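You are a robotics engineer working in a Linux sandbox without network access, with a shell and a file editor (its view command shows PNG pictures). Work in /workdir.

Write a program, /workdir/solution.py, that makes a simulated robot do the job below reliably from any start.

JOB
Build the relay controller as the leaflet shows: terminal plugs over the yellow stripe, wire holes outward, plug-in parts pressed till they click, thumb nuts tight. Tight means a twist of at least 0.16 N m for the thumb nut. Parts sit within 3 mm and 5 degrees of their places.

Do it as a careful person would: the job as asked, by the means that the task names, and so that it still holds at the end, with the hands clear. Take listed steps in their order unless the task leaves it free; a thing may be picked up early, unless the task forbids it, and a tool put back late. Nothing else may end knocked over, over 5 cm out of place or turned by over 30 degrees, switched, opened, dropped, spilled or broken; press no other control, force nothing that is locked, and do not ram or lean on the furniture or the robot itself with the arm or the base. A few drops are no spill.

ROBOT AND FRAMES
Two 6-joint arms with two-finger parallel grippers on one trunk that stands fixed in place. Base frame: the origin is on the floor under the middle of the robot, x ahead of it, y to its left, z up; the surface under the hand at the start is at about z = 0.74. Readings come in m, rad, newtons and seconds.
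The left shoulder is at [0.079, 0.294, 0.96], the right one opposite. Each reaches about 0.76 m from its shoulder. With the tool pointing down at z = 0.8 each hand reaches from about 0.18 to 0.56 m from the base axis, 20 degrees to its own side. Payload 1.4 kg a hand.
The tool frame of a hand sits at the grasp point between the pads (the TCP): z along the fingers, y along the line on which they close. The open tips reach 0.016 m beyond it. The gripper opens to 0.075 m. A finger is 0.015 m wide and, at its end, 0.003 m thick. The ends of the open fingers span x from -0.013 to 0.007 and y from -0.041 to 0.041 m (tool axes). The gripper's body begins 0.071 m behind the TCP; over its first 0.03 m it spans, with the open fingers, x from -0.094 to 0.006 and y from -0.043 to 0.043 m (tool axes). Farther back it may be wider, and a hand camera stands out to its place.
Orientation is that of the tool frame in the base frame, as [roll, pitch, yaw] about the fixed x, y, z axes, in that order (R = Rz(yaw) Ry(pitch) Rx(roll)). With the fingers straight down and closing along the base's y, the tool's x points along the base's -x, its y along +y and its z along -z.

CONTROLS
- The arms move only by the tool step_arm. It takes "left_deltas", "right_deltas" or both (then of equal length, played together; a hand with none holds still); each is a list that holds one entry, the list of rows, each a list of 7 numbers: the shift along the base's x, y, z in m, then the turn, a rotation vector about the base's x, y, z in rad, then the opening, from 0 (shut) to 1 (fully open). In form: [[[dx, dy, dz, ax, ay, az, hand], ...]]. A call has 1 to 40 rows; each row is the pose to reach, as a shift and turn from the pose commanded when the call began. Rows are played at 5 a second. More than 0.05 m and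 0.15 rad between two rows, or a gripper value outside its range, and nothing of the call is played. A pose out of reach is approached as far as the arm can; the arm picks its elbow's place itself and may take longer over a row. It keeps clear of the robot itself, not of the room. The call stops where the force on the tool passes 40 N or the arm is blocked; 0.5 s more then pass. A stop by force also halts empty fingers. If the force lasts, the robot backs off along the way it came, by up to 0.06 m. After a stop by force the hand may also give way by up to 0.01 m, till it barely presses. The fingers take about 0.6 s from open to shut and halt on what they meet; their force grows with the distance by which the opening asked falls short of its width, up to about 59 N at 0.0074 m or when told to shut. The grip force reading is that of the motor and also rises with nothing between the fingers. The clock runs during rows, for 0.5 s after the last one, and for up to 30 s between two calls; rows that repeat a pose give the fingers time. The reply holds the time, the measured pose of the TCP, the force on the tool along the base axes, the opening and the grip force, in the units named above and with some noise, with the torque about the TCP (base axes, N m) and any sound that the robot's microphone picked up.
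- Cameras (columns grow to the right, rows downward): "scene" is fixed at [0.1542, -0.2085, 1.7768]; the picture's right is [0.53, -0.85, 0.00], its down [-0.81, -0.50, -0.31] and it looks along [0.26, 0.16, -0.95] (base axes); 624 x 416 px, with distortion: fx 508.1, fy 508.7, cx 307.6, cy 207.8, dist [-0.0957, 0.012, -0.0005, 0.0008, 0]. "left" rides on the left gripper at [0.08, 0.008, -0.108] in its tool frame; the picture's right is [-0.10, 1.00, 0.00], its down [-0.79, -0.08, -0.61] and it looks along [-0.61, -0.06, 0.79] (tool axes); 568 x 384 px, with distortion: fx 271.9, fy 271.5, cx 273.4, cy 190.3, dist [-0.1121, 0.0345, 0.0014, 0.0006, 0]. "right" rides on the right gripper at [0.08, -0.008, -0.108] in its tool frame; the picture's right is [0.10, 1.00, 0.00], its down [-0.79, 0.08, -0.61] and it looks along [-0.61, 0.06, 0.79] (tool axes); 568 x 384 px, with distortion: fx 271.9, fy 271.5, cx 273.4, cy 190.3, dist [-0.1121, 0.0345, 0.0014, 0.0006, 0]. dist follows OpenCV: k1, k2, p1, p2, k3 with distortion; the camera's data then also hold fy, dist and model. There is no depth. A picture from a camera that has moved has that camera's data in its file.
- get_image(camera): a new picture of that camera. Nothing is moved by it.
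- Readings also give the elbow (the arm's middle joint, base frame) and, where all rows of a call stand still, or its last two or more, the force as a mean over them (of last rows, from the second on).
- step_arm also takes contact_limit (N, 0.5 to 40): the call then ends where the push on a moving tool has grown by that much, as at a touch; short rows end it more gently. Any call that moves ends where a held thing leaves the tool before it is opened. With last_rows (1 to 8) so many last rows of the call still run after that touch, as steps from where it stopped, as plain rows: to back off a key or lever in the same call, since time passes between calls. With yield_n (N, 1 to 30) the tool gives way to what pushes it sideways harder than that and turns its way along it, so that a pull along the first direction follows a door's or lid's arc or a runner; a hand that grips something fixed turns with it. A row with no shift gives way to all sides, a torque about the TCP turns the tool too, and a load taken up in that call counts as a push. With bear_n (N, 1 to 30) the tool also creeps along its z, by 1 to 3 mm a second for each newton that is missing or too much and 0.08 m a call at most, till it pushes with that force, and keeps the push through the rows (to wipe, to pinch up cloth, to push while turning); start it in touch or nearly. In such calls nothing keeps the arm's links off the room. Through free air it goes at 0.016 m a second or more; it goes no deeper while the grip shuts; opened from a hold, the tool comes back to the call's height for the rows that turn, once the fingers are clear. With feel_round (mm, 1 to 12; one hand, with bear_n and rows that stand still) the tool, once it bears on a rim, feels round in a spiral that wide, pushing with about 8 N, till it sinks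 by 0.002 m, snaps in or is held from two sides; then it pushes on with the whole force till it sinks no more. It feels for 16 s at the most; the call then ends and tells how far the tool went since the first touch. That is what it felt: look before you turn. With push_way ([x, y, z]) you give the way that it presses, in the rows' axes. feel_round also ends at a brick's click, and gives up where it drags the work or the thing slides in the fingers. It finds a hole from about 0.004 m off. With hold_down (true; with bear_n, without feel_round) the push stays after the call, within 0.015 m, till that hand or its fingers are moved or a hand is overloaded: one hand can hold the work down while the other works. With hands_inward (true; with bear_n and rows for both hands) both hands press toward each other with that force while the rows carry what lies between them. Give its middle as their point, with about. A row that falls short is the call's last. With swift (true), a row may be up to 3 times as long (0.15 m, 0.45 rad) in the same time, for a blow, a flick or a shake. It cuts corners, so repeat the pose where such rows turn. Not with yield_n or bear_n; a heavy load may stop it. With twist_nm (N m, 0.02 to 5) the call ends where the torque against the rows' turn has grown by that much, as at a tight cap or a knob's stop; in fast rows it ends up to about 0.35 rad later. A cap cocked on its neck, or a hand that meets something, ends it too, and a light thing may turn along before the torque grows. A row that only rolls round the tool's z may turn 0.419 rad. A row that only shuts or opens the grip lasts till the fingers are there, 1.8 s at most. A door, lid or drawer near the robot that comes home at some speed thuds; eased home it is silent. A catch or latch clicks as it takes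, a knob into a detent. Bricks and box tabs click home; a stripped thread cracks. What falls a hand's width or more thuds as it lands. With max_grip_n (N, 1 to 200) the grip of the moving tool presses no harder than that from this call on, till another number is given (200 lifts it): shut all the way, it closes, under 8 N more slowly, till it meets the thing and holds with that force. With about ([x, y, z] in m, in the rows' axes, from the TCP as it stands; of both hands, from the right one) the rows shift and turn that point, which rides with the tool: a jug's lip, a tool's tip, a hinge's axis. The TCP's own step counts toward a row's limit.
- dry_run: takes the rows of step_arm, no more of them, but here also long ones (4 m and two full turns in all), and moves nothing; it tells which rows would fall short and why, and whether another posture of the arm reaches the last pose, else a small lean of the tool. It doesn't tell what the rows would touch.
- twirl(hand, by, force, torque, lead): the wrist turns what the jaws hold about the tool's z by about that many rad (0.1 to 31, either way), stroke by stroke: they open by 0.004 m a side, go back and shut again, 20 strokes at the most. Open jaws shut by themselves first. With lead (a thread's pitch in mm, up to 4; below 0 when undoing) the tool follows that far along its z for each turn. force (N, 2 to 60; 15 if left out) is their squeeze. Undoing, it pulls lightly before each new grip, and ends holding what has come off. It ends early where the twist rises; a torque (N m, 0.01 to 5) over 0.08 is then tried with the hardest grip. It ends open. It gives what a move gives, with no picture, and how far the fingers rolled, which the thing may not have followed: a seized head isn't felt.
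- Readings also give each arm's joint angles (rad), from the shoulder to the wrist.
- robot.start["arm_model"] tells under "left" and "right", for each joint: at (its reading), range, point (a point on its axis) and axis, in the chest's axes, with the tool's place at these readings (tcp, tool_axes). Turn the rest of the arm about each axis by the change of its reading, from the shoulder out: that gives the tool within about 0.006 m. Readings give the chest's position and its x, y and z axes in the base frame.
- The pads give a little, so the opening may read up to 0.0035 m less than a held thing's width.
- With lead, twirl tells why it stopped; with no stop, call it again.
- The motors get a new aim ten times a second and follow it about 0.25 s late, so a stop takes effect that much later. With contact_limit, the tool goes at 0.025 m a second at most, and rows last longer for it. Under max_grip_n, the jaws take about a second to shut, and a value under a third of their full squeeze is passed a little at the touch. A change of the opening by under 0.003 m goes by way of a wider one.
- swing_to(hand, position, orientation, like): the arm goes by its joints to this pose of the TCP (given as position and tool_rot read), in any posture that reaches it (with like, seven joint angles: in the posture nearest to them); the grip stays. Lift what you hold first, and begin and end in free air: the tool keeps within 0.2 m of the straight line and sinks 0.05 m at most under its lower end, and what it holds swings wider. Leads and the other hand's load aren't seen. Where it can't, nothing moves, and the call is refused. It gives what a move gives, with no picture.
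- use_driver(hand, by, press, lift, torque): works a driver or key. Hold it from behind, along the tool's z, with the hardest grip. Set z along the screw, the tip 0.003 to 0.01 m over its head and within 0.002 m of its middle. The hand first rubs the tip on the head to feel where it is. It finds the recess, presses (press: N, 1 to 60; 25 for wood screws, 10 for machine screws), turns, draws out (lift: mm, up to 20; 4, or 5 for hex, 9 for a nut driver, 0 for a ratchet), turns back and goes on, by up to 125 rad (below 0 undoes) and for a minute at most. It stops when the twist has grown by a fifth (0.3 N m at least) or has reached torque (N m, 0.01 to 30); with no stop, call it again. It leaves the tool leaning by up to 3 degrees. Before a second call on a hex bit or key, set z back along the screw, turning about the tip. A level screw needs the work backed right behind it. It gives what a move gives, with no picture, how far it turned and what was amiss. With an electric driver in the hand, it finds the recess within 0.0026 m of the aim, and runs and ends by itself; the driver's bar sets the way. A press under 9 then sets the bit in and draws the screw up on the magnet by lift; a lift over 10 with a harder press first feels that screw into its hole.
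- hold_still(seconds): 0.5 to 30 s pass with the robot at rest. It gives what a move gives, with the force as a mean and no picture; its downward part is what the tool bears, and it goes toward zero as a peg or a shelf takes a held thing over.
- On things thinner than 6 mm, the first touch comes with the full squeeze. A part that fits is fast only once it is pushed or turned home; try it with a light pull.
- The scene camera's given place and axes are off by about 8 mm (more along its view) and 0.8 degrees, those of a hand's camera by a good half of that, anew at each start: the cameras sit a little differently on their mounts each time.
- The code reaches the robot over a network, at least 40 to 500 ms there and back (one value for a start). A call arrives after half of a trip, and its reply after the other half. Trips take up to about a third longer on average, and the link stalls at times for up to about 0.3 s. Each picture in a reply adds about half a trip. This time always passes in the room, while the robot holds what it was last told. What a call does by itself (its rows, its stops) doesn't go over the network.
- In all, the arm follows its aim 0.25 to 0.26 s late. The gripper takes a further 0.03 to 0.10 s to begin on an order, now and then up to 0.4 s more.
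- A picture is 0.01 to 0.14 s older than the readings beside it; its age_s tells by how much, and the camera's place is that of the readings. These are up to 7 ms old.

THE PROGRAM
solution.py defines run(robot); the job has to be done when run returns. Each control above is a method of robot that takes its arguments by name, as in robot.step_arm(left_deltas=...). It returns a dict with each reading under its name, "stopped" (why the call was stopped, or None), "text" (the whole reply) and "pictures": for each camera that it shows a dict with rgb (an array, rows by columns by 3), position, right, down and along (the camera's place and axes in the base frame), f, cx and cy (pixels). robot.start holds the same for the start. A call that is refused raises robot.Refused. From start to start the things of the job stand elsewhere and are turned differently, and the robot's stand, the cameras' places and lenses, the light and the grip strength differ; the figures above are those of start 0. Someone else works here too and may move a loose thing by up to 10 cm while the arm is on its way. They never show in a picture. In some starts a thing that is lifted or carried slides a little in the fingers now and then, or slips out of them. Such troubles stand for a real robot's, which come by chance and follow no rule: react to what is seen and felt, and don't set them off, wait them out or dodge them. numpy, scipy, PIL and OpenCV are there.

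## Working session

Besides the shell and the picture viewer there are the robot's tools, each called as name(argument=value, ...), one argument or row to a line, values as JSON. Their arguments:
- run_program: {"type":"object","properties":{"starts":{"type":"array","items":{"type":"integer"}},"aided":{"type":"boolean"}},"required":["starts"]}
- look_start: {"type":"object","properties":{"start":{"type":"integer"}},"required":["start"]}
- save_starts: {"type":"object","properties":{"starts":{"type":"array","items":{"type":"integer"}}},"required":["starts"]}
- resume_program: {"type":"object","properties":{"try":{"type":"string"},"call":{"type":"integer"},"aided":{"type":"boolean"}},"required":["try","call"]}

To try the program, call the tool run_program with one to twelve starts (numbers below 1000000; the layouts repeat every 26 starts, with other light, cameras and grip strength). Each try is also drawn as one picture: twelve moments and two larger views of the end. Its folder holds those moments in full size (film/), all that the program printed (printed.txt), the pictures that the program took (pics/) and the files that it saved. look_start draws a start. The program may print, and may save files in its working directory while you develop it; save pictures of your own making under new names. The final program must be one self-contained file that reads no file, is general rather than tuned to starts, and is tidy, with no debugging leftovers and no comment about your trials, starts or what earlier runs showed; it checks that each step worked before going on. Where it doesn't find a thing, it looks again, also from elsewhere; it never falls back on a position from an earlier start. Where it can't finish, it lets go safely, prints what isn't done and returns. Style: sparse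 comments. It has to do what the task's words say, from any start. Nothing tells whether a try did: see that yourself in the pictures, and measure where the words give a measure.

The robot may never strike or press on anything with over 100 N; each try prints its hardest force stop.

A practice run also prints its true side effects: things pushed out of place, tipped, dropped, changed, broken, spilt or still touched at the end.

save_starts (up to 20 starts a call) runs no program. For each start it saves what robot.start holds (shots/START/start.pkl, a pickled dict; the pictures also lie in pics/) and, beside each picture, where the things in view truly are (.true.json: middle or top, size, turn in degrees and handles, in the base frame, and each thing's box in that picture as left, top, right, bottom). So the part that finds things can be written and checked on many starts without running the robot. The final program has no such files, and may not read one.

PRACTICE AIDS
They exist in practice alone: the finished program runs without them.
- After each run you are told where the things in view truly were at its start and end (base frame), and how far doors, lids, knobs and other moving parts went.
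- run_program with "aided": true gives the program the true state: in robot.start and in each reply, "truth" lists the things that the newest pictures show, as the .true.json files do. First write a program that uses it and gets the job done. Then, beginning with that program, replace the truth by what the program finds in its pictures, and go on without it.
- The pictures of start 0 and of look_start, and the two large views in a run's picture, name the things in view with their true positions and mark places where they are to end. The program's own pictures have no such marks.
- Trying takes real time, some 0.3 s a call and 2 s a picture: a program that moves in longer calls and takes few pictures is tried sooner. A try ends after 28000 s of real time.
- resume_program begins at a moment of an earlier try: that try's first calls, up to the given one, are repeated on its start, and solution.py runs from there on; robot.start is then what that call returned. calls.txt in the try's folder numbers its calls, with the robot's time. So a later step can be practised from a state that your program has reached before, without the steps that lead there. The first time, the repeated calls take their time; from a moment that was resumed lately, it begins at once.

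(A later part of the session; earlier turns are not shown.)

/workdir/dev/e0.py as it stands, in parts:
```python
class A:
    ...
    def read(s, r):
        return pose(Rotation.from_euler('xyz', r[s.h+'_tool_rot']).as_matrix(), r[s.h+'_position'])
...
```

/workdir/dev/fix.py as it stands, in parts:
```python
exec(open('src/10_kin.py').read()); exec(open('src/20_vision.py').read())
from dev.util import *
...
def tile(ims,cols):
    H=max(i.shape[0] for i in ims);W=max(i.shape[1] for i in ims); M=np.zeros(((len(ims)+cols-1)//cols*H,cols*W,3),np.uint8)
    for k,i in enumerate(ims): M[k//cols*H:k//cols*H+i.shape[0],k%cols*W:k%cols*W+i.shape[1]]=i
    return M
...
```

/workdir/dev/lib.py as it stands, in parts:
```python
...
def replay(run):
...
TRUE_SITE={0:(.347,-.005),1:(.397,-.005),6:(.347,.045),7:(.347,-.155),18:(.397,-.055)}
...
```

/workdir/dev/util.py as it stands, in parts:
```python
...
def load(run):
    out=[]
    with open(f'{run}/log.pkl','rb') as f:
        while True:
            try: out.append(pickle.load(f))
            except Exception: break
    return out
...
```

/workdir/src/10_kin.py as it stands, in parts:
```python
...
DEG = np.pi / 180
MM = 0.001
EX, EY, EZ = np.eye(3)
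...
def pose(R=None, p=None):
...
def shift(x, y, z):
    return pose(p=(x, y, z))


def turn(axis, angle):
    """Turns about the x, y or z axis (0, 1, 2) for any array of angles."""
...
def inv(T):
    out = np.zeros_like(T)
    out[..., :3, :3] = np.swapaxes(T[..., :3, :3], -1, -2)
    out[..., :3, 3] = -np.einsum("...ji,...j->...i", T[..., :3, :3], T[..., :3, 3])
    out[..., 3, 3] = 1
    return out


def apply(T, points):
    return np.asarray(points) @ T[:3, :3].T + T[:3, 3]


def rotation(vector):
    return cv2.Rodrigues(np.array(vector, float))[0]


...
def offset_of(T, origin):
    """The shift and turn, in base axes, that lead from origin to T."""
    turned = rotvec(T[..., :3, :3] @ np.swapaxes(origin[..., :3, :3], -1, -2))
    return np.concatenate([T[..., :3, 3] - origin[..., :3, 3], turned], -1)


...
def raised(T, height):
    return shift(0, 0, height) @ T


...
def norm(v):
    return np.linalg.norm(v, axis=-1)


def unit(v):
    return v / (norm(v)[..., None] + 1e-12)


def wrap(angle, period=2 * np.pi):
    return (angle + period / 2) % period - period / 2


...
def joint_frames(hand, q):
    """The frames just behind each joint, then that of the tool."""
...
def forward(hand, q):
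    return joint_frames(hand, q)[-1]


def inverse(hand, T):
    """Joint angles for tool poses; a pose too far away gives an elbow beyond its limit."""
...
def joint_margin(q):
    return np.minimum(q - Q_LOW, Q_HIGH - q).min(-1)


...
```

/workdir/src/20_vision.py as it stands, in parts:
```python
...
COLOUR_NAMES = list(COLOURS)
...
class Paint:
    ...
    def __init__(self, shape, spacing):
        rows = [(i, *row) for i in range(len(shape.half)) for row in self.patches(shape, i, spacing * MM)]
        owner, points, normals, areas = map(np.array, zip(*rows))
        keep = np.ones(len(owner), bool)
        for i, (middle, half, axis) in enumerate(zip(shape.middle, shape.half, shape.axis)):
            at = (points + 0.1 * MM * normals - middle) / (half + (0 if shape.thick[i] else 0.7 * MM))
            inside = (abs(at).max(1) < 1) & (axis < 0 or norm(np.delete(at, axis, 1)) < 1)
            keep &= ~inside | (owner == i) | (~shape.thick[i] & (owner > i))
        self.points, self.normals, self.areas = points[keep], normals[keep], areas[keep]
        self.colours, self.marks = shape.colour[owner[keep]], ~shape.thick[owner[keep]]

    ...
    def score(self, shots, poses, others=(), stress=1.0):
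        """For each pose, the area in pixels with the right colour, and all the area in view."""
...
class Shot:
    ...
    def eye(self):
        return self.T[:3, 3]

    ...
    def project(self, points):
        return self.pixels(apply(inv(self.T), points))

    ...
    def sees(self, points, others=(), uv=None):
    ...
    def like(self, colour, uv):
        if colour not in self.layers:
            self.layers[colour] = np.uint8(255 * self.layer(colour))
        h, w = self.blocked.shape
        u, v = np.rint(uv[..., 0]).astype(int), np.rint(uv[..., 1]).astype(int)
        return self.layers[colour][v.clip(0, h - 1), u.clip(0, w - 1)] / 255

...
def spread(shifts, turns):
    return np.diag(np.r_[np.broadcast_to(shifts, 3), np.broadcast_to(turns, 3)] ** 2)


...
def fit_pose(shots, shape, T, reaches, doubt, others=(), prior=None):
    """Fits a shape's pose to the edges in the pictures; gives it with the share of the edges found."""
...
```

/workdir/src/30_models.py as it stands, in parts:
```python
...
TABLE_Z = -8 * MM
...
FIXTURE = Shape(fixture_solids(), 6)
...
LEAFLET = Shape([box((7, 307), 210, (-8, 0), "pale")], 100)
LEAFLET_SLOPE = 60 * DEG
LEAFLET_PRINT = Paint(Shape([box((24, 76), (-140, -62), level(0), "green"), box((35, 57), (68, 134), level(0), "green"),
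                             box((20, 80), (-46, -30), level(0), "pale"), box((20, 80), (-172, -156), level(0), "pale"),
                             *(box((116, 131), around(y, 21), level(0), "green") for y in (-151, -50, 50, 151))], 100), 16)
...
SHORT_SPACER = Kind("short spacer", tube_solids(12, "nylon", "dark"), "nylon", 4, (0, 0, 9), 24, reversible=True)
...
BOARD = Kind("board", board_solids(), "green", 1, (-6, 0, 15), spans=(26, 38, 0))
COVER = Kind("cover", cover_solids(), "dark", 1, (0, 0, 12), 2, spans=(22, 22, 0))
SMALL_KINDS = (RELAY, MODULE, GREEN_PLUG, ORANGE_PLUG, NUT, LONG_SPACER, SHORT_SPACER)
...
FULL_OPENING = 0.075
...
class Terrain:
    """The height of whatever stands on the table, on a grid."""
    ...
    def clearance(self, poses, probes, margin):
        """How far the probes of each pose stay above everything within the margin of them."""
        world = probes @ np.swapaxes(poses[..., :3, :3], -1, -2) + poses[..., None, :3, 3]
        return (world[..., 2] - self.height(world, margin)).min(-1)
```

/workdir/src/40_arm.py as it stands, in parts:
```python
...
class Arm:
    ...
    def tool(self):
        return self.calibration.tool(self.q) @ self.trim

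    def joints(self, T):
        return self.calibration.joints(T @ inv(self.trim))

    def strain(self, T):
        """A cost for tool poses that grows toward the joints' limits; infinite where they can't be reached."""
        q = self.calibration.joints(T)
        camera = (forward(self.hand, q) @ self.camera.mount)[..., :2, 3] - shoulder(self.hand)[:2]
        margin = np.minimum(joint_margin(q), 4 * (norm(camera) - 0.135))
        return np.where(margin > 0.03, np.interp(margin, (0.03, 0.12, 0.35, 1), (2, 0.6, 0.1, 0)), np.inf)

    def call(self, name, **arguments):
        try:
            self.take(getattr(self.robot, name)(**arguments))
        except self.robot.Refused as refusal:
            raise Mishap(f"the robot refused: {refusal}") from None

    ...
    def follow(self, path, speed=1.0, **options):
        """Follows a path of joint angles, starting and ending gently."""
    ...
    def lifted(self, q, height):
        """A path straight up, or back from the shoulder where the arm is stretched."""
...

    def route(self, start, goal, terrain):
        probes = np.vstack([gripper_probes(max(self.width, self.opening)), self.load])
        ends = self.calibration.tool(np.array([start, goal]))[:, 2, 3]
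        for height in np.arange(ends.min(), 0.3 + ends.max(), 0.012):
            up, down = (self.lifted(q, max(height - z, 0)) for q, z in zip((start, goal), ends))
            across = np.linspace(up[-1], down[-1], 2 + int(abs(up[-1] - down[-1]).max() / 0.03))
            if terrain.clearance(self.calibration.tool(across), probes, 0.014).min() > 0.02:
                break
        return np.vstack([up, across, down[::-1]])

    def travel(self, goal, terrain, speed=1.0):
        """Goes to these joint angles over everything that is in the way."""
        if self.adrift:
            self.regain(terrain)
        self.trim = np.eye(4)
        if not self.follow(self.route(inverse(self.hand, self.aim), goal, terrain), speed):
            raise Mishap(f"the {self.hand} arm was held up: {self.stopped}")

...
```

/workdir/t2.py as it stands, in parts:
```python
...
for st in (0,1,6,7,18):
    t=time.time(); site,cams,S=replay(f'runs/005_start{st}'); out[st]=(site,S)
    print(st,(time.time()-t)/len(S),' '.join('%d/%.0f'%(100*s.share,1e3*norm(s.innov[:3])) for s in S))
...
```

View /workdir/v/a.png

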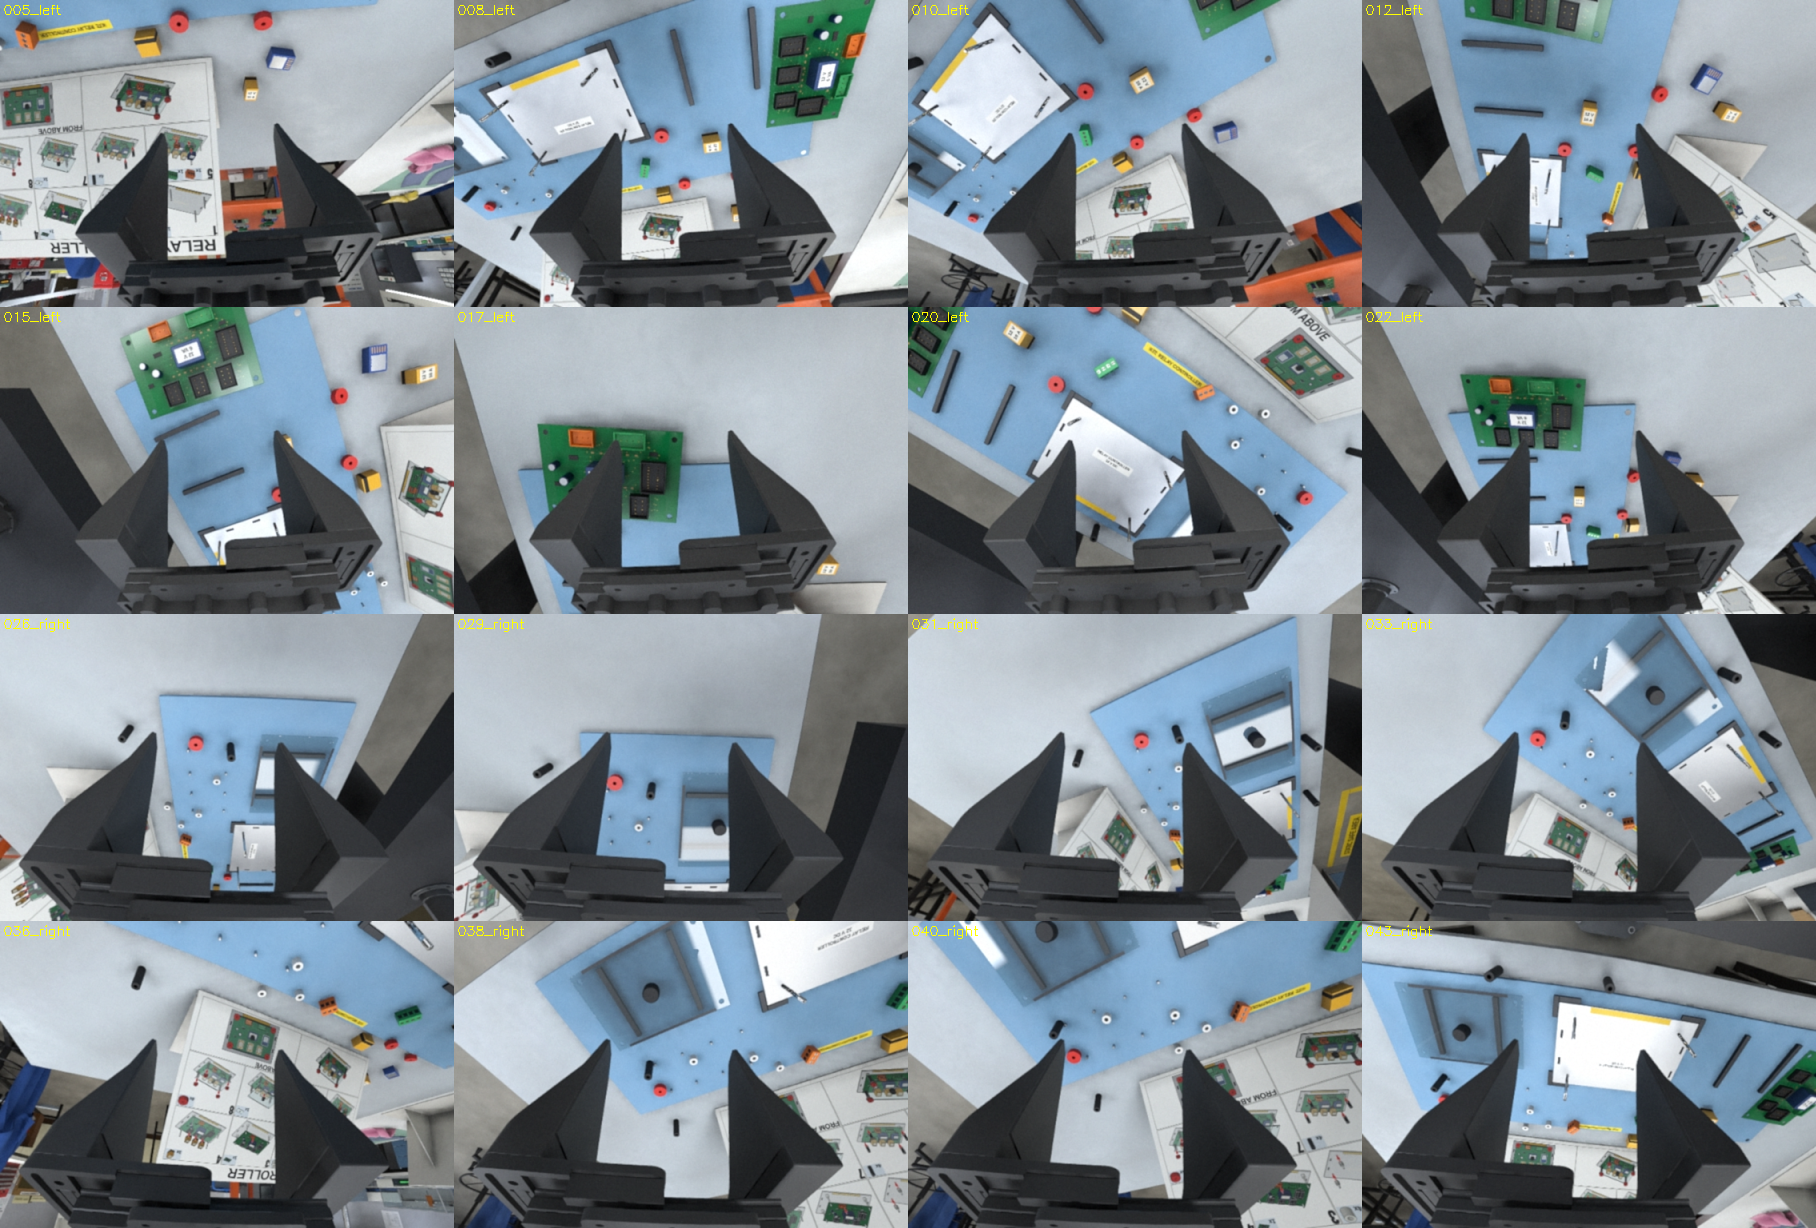

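```bash
cd /workdir && cat > t5.py <<'E'
exec(open('dev/lib.py').read())
L=load('runs/006_start26'); res=[r for n,kw,r in L if n=='note' and kw=='dry'][0]
for T,t in res:
    if 'at its end' in t: print(np.round(inverse('left',T),2),t[35:75])
res=[r for r in res if 'at its end' not in r[1]]
bad=np.array(['short' in t for T,t in res]); Ts=np.array([T for T,t in res]); q=inverse('left',Ts)
F=joint_frames('left',q)
def tp(p): return (Ts@shift(*np.array(p)*MM))[:,:3,3]
pts=dict(j4=F[3][:,:3,3],j5=F[4][:,:3,3],cam=tp([85,8,-115]),tip=tp([0,0,0]),pa=tp([-44,40,-85]),pb=tp([-44,-40,-85]),pc=tp([-80,0,-85]))
from scipy.optimize import minimize
def f(p):
    d=[np.hypot(np.maximum(P[:,0]-p[0],0),np.maximum(abs(P[:,1])-p[1],0))+np.minimum(0,np.maximum(P[:,0]-p[0],abs(P[:,1])-p[1]))-r for P,r in zip(pts.values(),p[2:])]
    return np.min(d,0)
best=None
for Y in (.1,.2,.3):
    p=np.r_[.12,Y,[.04]*7]
    for s in (.01,.004,.002): r=minimize(lambda p:np.minimum(np.logaddexp(0,np.where(bad,1,-1)*f(p)/s),5).sum(),p,method='Powell'); p=r.x
    print(r.fun,np.round(p,3),((f(p)<0)!=bad).sum())
    if best is None or r.fun<best.fun: best=r
p=best.x; w=(f(p)<0)!=bad
print(np.round(np.c_[f(p),pts['j4'],pts['cam'],pts['tip'],q[:,1:3]][w],3))
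E
python t5.py
```

```text
[-1.14  0.55  0.56  0.42  0.22  1.76] row 2: joint 6 at its end (1 is at the s
[-1.24 -0.05  0.8   0.81  0.15  1.66] row 2: joint 6 at its end (1 is at the s
[-1.28  0.16  0.92  0.51 -0.07  1.86] row 2: joint 6 at its end (1 is at the s
[-1.65  0.33  0.49  0.9   0.43  1.23] row 2: joint 6 at its end (1 is at the s
[-1.46  0.51  0.34  0.75  0.22  1.45] row 2: joint 6 at its end (1 is at the s
[-1.27  0.33  0.61  0.63 -0.02  1.53] row 2: joint 6 at its end (1 is at the s
84.77314447458534 [ 0.152  2.75  -4.147 -4.147 -4.147  0.038  0.046  0.039 -4.118] 26
81.94146319028029 [ 0.134  3.28  -4.147 -4.672 -4.147  0.056  0.064  0.055  0.05 ] 27
81.94146407028387 [ 0.12   2.888 -4.147 -4.014 -4.147  0.07   0.079  0.069  0.065] 27
[[-0.022  0.242  0.349  1.106  0.267  0.267  0.924  0.21   0.386  0.867 -0.223  0.919]
 [ 0.017  0.215  0.344  1.014  0.173  0.266  0.849  0.244  0.364  0.771  0.007  1.22 ]
 [-0.001  0.343  0.086  0.944  0.179  0.124  0.905  0.189  0.115  0.762  0.779  0.401]
 [ 0.003  0.234  0.173  1.046  0.147  0.28   0.93   0.193  0.217  0.81   0.058  0.96 ]
 [-0.026  0.326  0.051  0.943  0.167  0.073  0.917  0.164  0.064  0.774  0.806  0.347]
 [ 0.001  0.202  0.034  1.04   0.118 -0.015  0.867  0.22   0.056  0.796  0.359  0.608]
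 [-0.002  0.219  0.041  1.097  0.101 -0.004  0.964  0.188  0.026  0.854  0.237  0.499]
 [-0.006  0.257  0.457  1.065  0.2    0.309  0.999  0.215  0.339  0.86   0.129  0.779]
 [-0.002  0.155  0.254  1.075  0.121  0.209  0.883  0.237  0.286  0.85  -0.567  1.25 ]
 [ 0.025  0.21   0.307  1.001  0.173  0.241  0.825  0.256  0.34   0.763  0.043  1.279]
 [ 0.015  0.249  0.295  1.032  0.179  0.413  0.924  0.209  0.351  0.799  0.022  1.084]
 [ 0.014  0.213  0.207  1.012  0.118  0.263  0.869  0.204  0.211  0.768  0.077  1.155]
 [-0.004  0.14   0.249  1.062  0.143  0.278  0.882  0.23   0.168  0.85  -0.599  1.318]
 [-0.026  0.147  0.05   1.081  0.069  0.029  0.894  0.197  0.072  0.844  0.135  0.695]
 [-0.059  0.147  0.046  1.098  0.26   0.121  0.991  0.2    0.088  0.865  0.112  0.645]
 [ 0.004  0.244  0.393  1.006  0.288  0.282  0.861  0.252  0.377  0.761  0.193  1.052]
 [-0.009  0.224  0.182  1.11   0.316  0.246  0.957  0.223  0.188  0.864 -0.172  0.863]
 [-0.023  0.205  0.229  1.109  0.239  0.352  0.98   0.213  0.267  0.867 -0.349  0.993]
 [ 0.001  0.254 -0.113  0.937  0.23   0.061  0.921  0.221  0.067  0.778  1.075 -0.206]
 [ 0.002  0.211  0.217  1.037  0.181  0.32   0.888  0.217  0.219  0.792 -0.068  1.139]
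 [ 0.004  0.238  0.155  1.015  0.183  0.047  0.875  0.227  0.134  0.77   0.227  0.946]
 [ 0.055  0.256  0.083  1.011  0.153  0.125  0.868  0.245  0.082  0.767  0.415  0.679]
 [ 0.002  0.266  0.333  1.072  0.147  0.415  0.975  0.193  0.374  0.845 -0.05   0.932]
 [-0.     0.348  0.346  1.039  0.185  0.391  1.003  0.19   0.381  0.861  0.332  0.65 ]
 [ 0.001  0.252  0.08   1.006  0.14   0.173  0.9    0.191  0.127  0.774  0.431  0.686]
 [-0.003  0.275  0.225  1.036  0.126  0.229  0.938  0.187  0.225  0.808  0.141  0.926]
 [ 0.003  0.228  0.062  1.013  0.139  0.159  0.89   0.193  0.096  0.774  0.408  0.682]]
```

```bash
cd /workdir && python - <<'E'
s=open('src/40_arm.py').read()
a=s.index('    def strain(self'); b=s.index('    def call(self')
s=s[:a]+'''    def room(self, q):
        """Roughly how far the hand stays from the trunk."""
        T = forward(self.hand, q)
        return (T[..., 0, :3] @ self.BULK.T + T[..., 0, 3:] - self.TRUNK).min(-1)

    def strain(self, T):
        """A cost for tool poses that grows toward the arm's limits; infinite where they can't be reached."""
        q = self.calibration.joints(T)
        margin = np.minimum(joint_margin(q), 4 * self.room(q))
        return np.where(margin > 0.03, np.interp(margin, (0.03, 0.12, 0.35, 1), (2, 0.6, 0.1, 0)), np.inf)

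    def allows(self, path):
        """Asks the robot whether a path near the trunk keeps clear of it."""
        if self.room(path).min() > 0.09:
            return True
        path = path[np.unique(np.linspace(0, len(path) - 1, 36).astype(int))]
        rows = np.c_[offset_of(forward(self.hand, path), self.aim), np.full(len(path), self.opening / FULL_OPENING)]
        try:
            return "fall short" not in self.robot.dry_run(**{self.hand + "_deltas": [rows.tolist()]})["text"]
        except self.robot.Refused:
            return False

    def reaches(self, T, height):
        """Whether the hand can come down to this pose from that far above."""
        down = self.lifted(self.calibration.joints(T), height)[::-1]
        if self.room(down).min() > 0.09:
            return True
        return self.allows(np.vstack([self.arc(inverse(self.hand, self.aim), down[0], 1.0), down]))

    @staticmethod
    def arc(start, goal, bulge):
        share = np.linspace(0, 1, 2 + int((abs(goal - start).max() + bulge / 2) / 0.03))[:, None]
        return start + share * (goal - start) + bulge * np.sqrt(share * (1 - share)) * [0, 0.5, -0.7, 0.1, 0, 0]

'''+s[b:]
s=s.replace('''    SHAKE =''','''    BULK = np.array([[85, 0, -115], [0, 0, 0], [-44, 40, -85], [-44, -40, -85], [-80, 0, -85]]) * MM
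    TRUNK = np.array([0.09, 0.18, 0.165, 0.165, 0.16])
    SHAKE =''')
old=s[s.index("            across = np.linspace(up[-1]"):s.index("    def travel(")]
s=s.replace(old,'''            across = self.arc(up[-1], down[-1], bulge)
            if terrain.clearance(self.calibration.tool(across), probes, 0.014).min() > 0.02:
                break
        return np.vstack([up, across, down[::-1]])

''').replace("def route(self, start, goal, terrain):","def route(self, start, goal, terrain, bulge):")
s=s.replace('''        if not self.follow(self.route(inverse(self.hand, self.aim), goal, terrain), speed):
''','''        for bulge in (0, 0.5, 1.0):
            path = self.route(inverse(self.hand, self.aim), goal, terrain, bulge)
            if self.allows(path):
                break
        if not self.follow(path, speed):
''')
open('src/40_arm.py','w').write(s)
s=open('src/20_vision.py').read()
s=s.replace("        keep = np.ones(len(owner), bool)\n","        keep = shape.colour[owner] != COLOUR_NAMES.index(\"any\")\n")
s=s.replace("            keep &= ~inside | (owner == i) | (~shape.thick[i] & (owner > i))","            keep &= ~inside | (owner == i) | (~shape.thick[i] & (owner > i))")
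open('src/20_vision.py','w').write(s)
E
cat > src/50_find.py <<'E'


# ---------------------------------------------------------------- finding parts

YAWS = turn(2, np.arange(24) * 15 * DEG)
# Upright, upside down, and on each of the four sides.
STANCES = np.array([turn(0, 0), turn(1, np.pi), *turn(1, [np.pi / 2, -np.pi / 2]), *turn(0, [np.pi / 2, -np.pi / 2])])
HALF_TURNS = np.array([np.eye(4), turn(0, np.pi), turn(1, np.pi), turn(2, np.pi)])
JITTER = np.random.default_rng(0).normal(size=(90, 6)) * (np.arange(90) > 0)[:, None]
LOOSE = spread(0.004, 0.15)
FLAT = spread((0.004, 0.004, 1e-5), (1e-4, 1e-4, 0.15))


class Part:
    def __init__(self, kind, T):
        self.kind, self.T = kind, T
        self.fitted = self.checked = False

    @property
    def centre(self):
        return apply(self.T, self.kind.shape.centre)


def about_centre(kind, T, turns):
    centre = pose(p=kind.shape.centre)
    return T @ centre @ turns @ inv(centre)


def tidied(kind, T):
    """The same placement of a round part, with its y axis level and, if both ends are alike, its top up."""
    if kind.reversible and T[2, 2] < 0:
        T = about_centre(kind, T, HALF_TURNS[1])
    return T @ turn(2, np.arctan2(T[2, 1], T[2, 0])) if kind.round else T


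def squared(kind, T):
    """The nearest pose with one of the part's axes plumb, and how far it leans from that."""
    T = tidied(kind, T)
    k = np.argmax(abs(T[2, :3]))
    axis = np.cross(T[:3, k] * np.sign(T[2, k]), EZ)
    lean = np.arcsin(min(norm(axis), 1))
    return about_centre(kind, T, pose(rotation(T[:3, :3].T @ unit(axis) * lean))), lean


def nearest_shots(shots, point, others, count):
    seeing = [shot for shot in shots if shot.sees(point[None], others)[0]]
    return sorted(seeing, key=lambda shot: norm(shot.eye - point))[:count]


def painted(paint, shots, poses, others=(), stress=2.0):
    right, seen = paint.score(shots, poses, others, stress)
    return right - 0.4 * seen


def climb(paint, shots, T, about, scales, others=()):
    """Moves a pose at random, by ever less, to where its colours fit the pictures best."""
    for shrink in (1, 0.7, 0.4):
        steps = JITTER * scales * shrink
        moves = np.tile(np.eye(4), (len(steps), 1, 1))
        moves[:, :3, :3] = Rotation.from_rotvec(steps[:, 3:]).as_matrix()
        centre = apply(T, about)
        moves[:, :3, 3] = centre + steps[:, :3] - moves[:, :3, :3] @ centre
        T = moves[painted(paint, shots, moves @ T, others).argmax()] @ T
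    return T


def refine(kind, shots, T, ground, others, reaches=(5, 3, 2)):
    """Fits a part's pose, stands it on what is under it if it nearly does, and rates the result."""
    T, share = fit_pose(shots, kind.shape, T, reaches, LOOSE, others)
    flat, lean = squared(kind, T)
    gap = apply(flat, kind.shape.corners)[:, 2].min() - ground.height(apply(flat, kind.shape.centre))
    if not kind.large and lean < 8 * DEG and abs(gap) < 0.004:
        flat, flat_share = fit_pose(shots, kind.shape, raised(flat, -gap), (3, 2), FLAT, others)
        if flat_share > 0.8 * share:
            T, share = flat, max(share, flat_share)
    right, seen = kind.paint.score(shots, T[None], others, 2.0)
    return tidied(kind, T), share * right[0] / (seen[0] + 20)


def identify(kind, shots, place, ground, others):
    """The pose of such a part near this place that explains the pictures best, and its rating."""
    shots = nearest_shots(shots, place, [thing for thing in others if thing[0] is LEAFLET], 5)
    if not shots:
        return pose(p=place), 0.0
    others = [(shape, T) for shape, T in others if norm(apply(T, shape.centre) - place) < 0.06 + norm(shape.size) / 2]
    yaws = turn(2, np.arange(0, 360 / kind.spins, 3) * DEG) if kind.large else YAWS
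    stances = STANCES[[0] if kind.large else [0, 2] if kind.reversible else [0, 1, 2] if kind.round else range(6)]
    seeds = []
    for stance in stances:
        height = abs(stance[2, :3]) @ kind.shape.size / 2 + 0.004 * kind.large
        poses = shift(*place[:2], ground.height(place) + height) @ yaws @ stance @ pose(p=-kind.shape.centre)
        scales = (0.005, 0.005, 0.003, 0.03, 0.03, 0.05) if kind.large else (0.003, 0.003, 0.002, 0.08, 0.08, 0.15)
        T = climb(kind.paint, shots, poses[painted(kind.paint, shots, poses).argmax()], kind.shape.centre, np.array(scales))
        seeds.append((painted(kind.paint, shots, T[None])[0], T))
    fits = []
    for _, T in sorted(seeds, key=lambda seed: -seed[0])[:4]:
        T = fit_pose(shots, kind.shape, T, (9, 6) if kind.large else (5,), LOOSE, others)[0]
        twins = about_centre(kind, T, HALF_TURNS[::3] if kind.large else HALF_TURNS)
        fits.append(refine(kind, shots, twins[painted(kind.paint, shots, twins, others).argmax()], ground, others, (4, 2, 2)))
    return max(fits, key=lambda fit: fit[1])


def find_leaflet(shots):
    x, y, yaw = (a.ravel() for a in np.mgrid[0.22:0.4:0.012, -0.16:0.2:0.018, -0.36:0.37:0.06])
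    poses = turn(2, yaw) @ turn(1, -LEAFLET_SLOPE)
    poses[:, :3, 3] = np.c_[x, y, np.full(len(x), TABLE_Z)]
    shots = nearest_shots(shots, np.array([0.32, 0.0, 0.04]), (), 5)
    scores = np.concatenate([painted(LEAFLET_PRINT, shots, some) for some in np.array_split(poses, 8)])
    return climb(LEAFLET_PRINT, shots, poses[scores.argmax()], np.zeros(3), np.array([0.005, 0.008, 0, 0, 0, 0.03]))


class Evidence:
    """How the pictures colour each spot just above the ground."""

    CELL = 0.004

    def __init__(self, shots, low, high, ground, leaflet):
        grid = np.mgrid[low[0]:high[0]:self.CELL, low[1]:high[1]:self.CELL, :1][..., 0].transpose(1, 2, 0)
        grid[..., 2] = ndimage.grey_opening(ground.height(grid), 3) + 0.007
        self.grid, self.views = grid, []
        clear = (apply(inv(leaflet), grid)[..., 2] > 0) | (abs(apply(inv(leaflet), grid)[..., 1]) > 0.215)
        for shot in shots:
            uv = shot.project(grid)
            weight = shot.sees(grid, [(LEAFLET, leaflet)], uv) * clear / np.maximum(norm(grid - shot.eye), 0.25)
            self.views.append((shot, np.int16(np.rint(uv)), np.float32(weight)))

    def places(self, kind, known):
        """Spots that show the kind's colour, best first, apart from where known things have that colour."""
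        total = sum(weight for _, _, weight in self.views)
        found = sum(weight * shot.like(kind.colour, uv) for shot, uv, weight in self.views) / (total + 1)
        alike = [COLOUR_NAMES.index(c) for c in (("nylon", "white") if kind is SHORT_SPACER else (kind.colour,))]
        for shape, T in known:
            near = norm(self.grid - apply(T, shape.centre)) < norm(shape.size) / 2 + 0.01
            local = apply(inv(T), self.grid[near])[:, None]
            if shape.size.max() < 0.05:
                found[near] *= (abs(local[:, 0] - shape.centre) > shape.size / 2 + 0.002).any(1)
            else:
                same = np.isin(shape.colour, alike)
                found[near] *= (abs(local - shape.middle[same]) > shape.half[same] + 0.003)[..., :2].any(2).all(1)
        span = 0.12 if kind is BOARD else 0.022 if kind is COVER else np.median(kind.shape.size)
        found = ndimage.gaussian_filter(found, 0.25 * span / self.CELL)
        peaks = (found == ndimage.maximum_filter(found, 2 * round(0.7 * span / self.CELL) + 1)) & (found > 0.1)
        return self.grid[peaks][np.argsort(-found[peaks])]
E
cat > t7.py <<'E'
exec(open('dev/lib.py').read())
import time
def test(run,st):
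    site,cams,S=replay(run); t=time.time()
    if len(S)>20: S=[s for s in S if not s.thing]+[s for s in S if s.thing][::6]
    leaf=find_leaflet(S); print('leaflet',leaf[:3,3],np.arctan2(-leaf[0,1],leaf[1,1])/DEG,time.time()-t)
    known=[(FIXTURE,np.eye(4))]; ground=Terrain(known)
    ev=Evidence(S,(-.14,-.52),(.4,.52),ground,leaf); print(time.time()-t)
    tr={}
    for f in glob.glob(f'shots/{st}/pics/*.true.json'):
        d=json.load(open(f)); d=d if isinstance(d,list) else d['things']
        for x in d: tr[tuple(x['centre'])]=x
    for kind in (BOARD,COVER,*SMALL_KINDS):
        res=[]
        for p in ev.places(kind,known)[:kind.count+3]:
            T,r=identify(kind,S,p,ground,known[1:]+[(LEAFLET,leaf)]); res.append((r,T))
        out=''
        for r,T in res:
            c=apply(T,kind.shape.centre)+[*TRUE_SITE[st],.748]; x=min(tr.values(),key=lambda x:norm(c-x['centre'])); e=c-x['centre']
            out+=' | %.2f '%r+(x['name'][:3]+' %.0f %.0f %.0f t%d/%d'%(*e*1e3,np.arccos(np.clip(T[2,2],-1,1))/DEG,x['tilt'])+('' if kind.round else ' y%d'%wrap(np.arctan2(T[1,1],T[0,1])/DEG-180-x['yaw'],360/kind.spins)) if norm(e)<.012 else '(%d %d)'%tuple(T[:2,3]*1e3))
        print(kind.name[:7],'%.1f'%(time.time()-t),out)
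        known+=[(kind.shape,T) for r,T in sorted(res,key=lambda x:-x[0])[:kind.count] if r>.2]
test('runs/006_start0',0)
for st in (1,6,7,18): test(f'runs/005_start{st}',st)
E
python t7.py
```

```text
leaflet [ 0.2627 -0.0894 -0.008 ] -2.5502640758933826 0.2678210735321045
0.5953741073608398
board 1.1  | 0.06 (-7 325)
cover 1.5  | 0.09 (92 320) | 0.10 (72 276) | 0.09 (-8 274) | 0.10 (24 281)
relay 2.8  | 0.14 (342 163) | 0.11 (240 32) | 0.23 (111 149) | 0.06 (242 102) | 0.04 (-61 -70)
process 3.7  | 0.15 (284 207) | 0.07 (38 392) | 0.05 (39 319)
green p 4.7  | 0.25 (55 357) | 0.13 (-11 357) | 0.21 (15 338) | 0.22 (97 350)
orange  5.7  | 0.17 (31 368) | 0.20 ora -0 -0 0 t0/0 y0 | 0.02 (186 -135) | 0.03 (-1 464)
thumb n 6.5  | 0.51 (150 -315) | 0.22 (219 181) | 0.29 (85 68) | 0.19 (211 63) | 0.00 (171 -445)
long sp 7.3  | 0.30 (95 333) | 0.23 (111 328) | 0.26 (33 277) | 0.27 (-11 300) | 0.27 (67 296) | 0.24 cle 0 1 -2 t12/0 | 0.71 lon -0 1 0 t0/0
short s 8.0  | 0.38 (352 155) | 0.17 (284 197) | 0.13 sho -1 -1 1 t14/0 | 0.21 sho 0 -1 1 t10/0 | 0.10 (29 333) | 0.06 (50 328) | 0.06 (-12 313)
leaflet [ 0.2901  0.0589 -0.008 ] -2.675537288395928 0.2348494529724121
0.5010638236999512
board 0.9  | 0.11 (-18 305)
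cover 1.3  | 0.16 (21 345) | 0.08 (11 384) | 0.10 (-10 413) | 0.13 (14 320)
relay 2.9  | 0.50 plu -0 0 -0 t0/0 y0 | 0.28 plu 0 -0 0 t0/0 y0 | 0.17 plu -4 -4 -0 t0/0 y-87 | 0.02 (212 287) | 0.04 (-138 445) | 0.02 (-47 317)
process 3.6  | 0.32 pro 1 -2 0 t0/0 y-179 | 0.06 mai -10 -0 -0 t8/5 y-152
green p 4.7  | 0.23 (21 286) | 0.60 gre 0 -1 0 t90/90 y0 | 0.21 (-52 405) | 0.13 (-38 287)
orange  5.4  | 0.67 ora -1 0 0 t90/90 y-179 | 0.42 (-57 319) | 0.01 (222 280)
thumb n 6.2  | 0.52 (218 -26) | 0.57 (-115 185) | 0.61 (197 -243) | 0.10 (242 295)
long sp 7.1  | 0.31 (37 340) | 0.30 (38 320) | 0.31 (0 395) | 0.30 (6 400) | 0.28 cle 2 2 -3 t18/0 | 0.88 lon -0 0 0 t0/0 | 0.72 lon -0 1 0 t0/0
short s 7.9  | 0.43 sho 0 0 0 t0/0 | 0.17 sho -0 0 0 t0/0 | 0.30 sho 0 0 0 t0/0 | 0.14 sho -0 0 0 t89/0 | 0.17 plu 6 2 -9 t79/0 | 0.00 (129 245) | 0.10 mai -4 9 -3 t81/5
leaflet [ 0.2502 -0.0812 -0.008 ] 1.90980366654912 0.20433902740478516
0.46019792556762695
board 1.1  | 0.08 (28 343) | 0.00 (196 257)
cover 1.5  | 0.06 (-82 332) | 0.08 (-64 377) | 0.09 (10 376) | 0.11 (-23 379)
relay 3.0  | 0.24 plu -2 4 -0 t0/0 y87 | 0.45 plu 0 0 -0 t0/0 y0 | 0.45 plu 0 -1 -0 t0/0 y0 | 0.06 (191 -8) | 0.09 (202 41)
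process 3.6  | 0.24 pro -2 -1 1 t85/22 y-61 | 0.05 mai -1 2 -0 t54/5 y-107
green p 4.6  | 0.18 (46 310) | 0.37 (31 381) | 0.33 (-49 302) | 0.33 (-96 370)
orange  5.2  | 0.68 ora -1 1 0 t90/90 y-179 | 0.38 (11 305)
thumb n 5.9  | 0.50 (186 88) | 0.64 (129 -283) | 0.58 (106 -127) | 0.50 (162 314)
long sp 6.8  | 0.24 (-89 348) | 0.33 (-69 355) | 0.25 (4 396) | 0.28 cle -1 -0 -2 t11/0 | 0.23 (-29 374) | 0.82 lon -0 0 0 t0/0 | 0.79 lon -1 0 0 t0/0
short s 7.6  | 0.41 sho 0 0 0 t0/0 | 0.53 sho 0 0 0 t0/0 | 0.28 sho 0 -0 0 t0/0 | 0.27 sho -0 -0 0 t89/0 | 0.08 (-12 353) | 0.09 (11 -25) | 0.01 (228 47)
leaflet [ 0.2802 -0.084  -0.008 ] 0.4210835149333392 0.2107374668121338
0.4906742572784424
board 0.9  | 0.05 (-82 228)
cover 1.3  | 0.12 (-32 312) | 0.14 (-21 251) | 0.08 (-26 213) | 0.06 (2 284)
relay 2.8  | 0.61 plu 1 -0 0 t89/90 y-68 | 0.49 plu -1 0 -0 t0/0 y0 | 0.54 plu 0 -1 -0 t0/0 y0 | 0.06 (197 13) | 0.03 (219 168)
process 3.5  | 0.32 pro -7 -2 0 t0/0 y-90 | 0.17 mai -3 10 1 t9/0 y96
green p 4.6  | 0.23 (-44 181) | 0.22 (-62 330) | 0.28 (1 328) | 0.21 (-112 220)
orange  5.5  | 0.40 (-98 244) | 0.32 (141 345) | 0.05 (101 311)
thumb n 6.3  | 0.46 thu -0 1 -0 t0/0 | 0.54 (215 -108) | 0.73 (-120 -53) | 0.24 (222 162)
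long sp 7.2  | 0.26 (-22 314) | 0.32 (-40 220) | 0.30 (-32 254) | 0.30 (-4 232) | 0.29 (-21 280) | 0.81 lon 0 -0 0 t0/0 | 0.37 cle 4 2 -4 t9/5
short s 7.9  | 0.16 sho 4 2 0 t89/90 | 0.50 sho 1 0 -0 t9/0 | 0.45 sho 0 0 0 t0/0 | 0.12 mai -5 6 -8 t87/0 | 0.10 (-81 -307) | 0.17 sho 0 1 0 t89/0 | 0.08 (-50 247)
leaflet [ 0.2893 -0.0527 -0.008 ] 2.131492185250186 0.13202810287475586
0.3873634338378906
board 1.0  | 0.08 (4 258) | 0.04 (-73 224)
cover 1.3  | 0.11 (-91 243) | 0.10 (-85 275) | 0.60 cle 0 0 1 t0/0 y0 | 0.11 (-45 278)
relay 2.5  | 0.27 plu 4 3 -0 t10/0 y79 | 0.45 plu 2 -1 -0 t0/0 y0 | 0.50 plu -0 0 -0 t0/0 y0 | 0.06 (189 -7)
process 3.2  | 0.39 pro -7 -2 0 t0/0 y90 | 0.11 mai 9 -5 -4 t84/0 y89
green p 4.2  | 0.43 (-52 188) | 0.36 (-66 206) | 0.21 (18 296) | 0.22 (-116 271)
orange  4.7  | 0.40 (7 198) | 0.67 ora -0 1 -0 t90/90 y52
thumb n 5.5  | 0.56 (164 -286) | 0.56 (149 334) | 0.55 (123 -332) | 0.51 (192 -36)
long sp 6.4  | 0.33 (-95 254) | 0.38 (-88 296) | 0.29 (-8 279) | 0.30 (-55 303) | 0.82 lon -0 -0 0 t0/0 | 0.79 lon -0 0 0 t0/0 | 0.83 lon 0 1 0 t0/0
short s 7.3  | 0.36 sho -0 -0 0 t0/0 | 0.24 sho 2 -0 0 t89/0 | 0.27 sho -0 -0 0 t0/0 | 0.07 mai 7 -6 -7 t71/0 | 0.20 sho -0 1 0 t0/0 | 0.17 (40 382) | 0.00 (135 137)
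```

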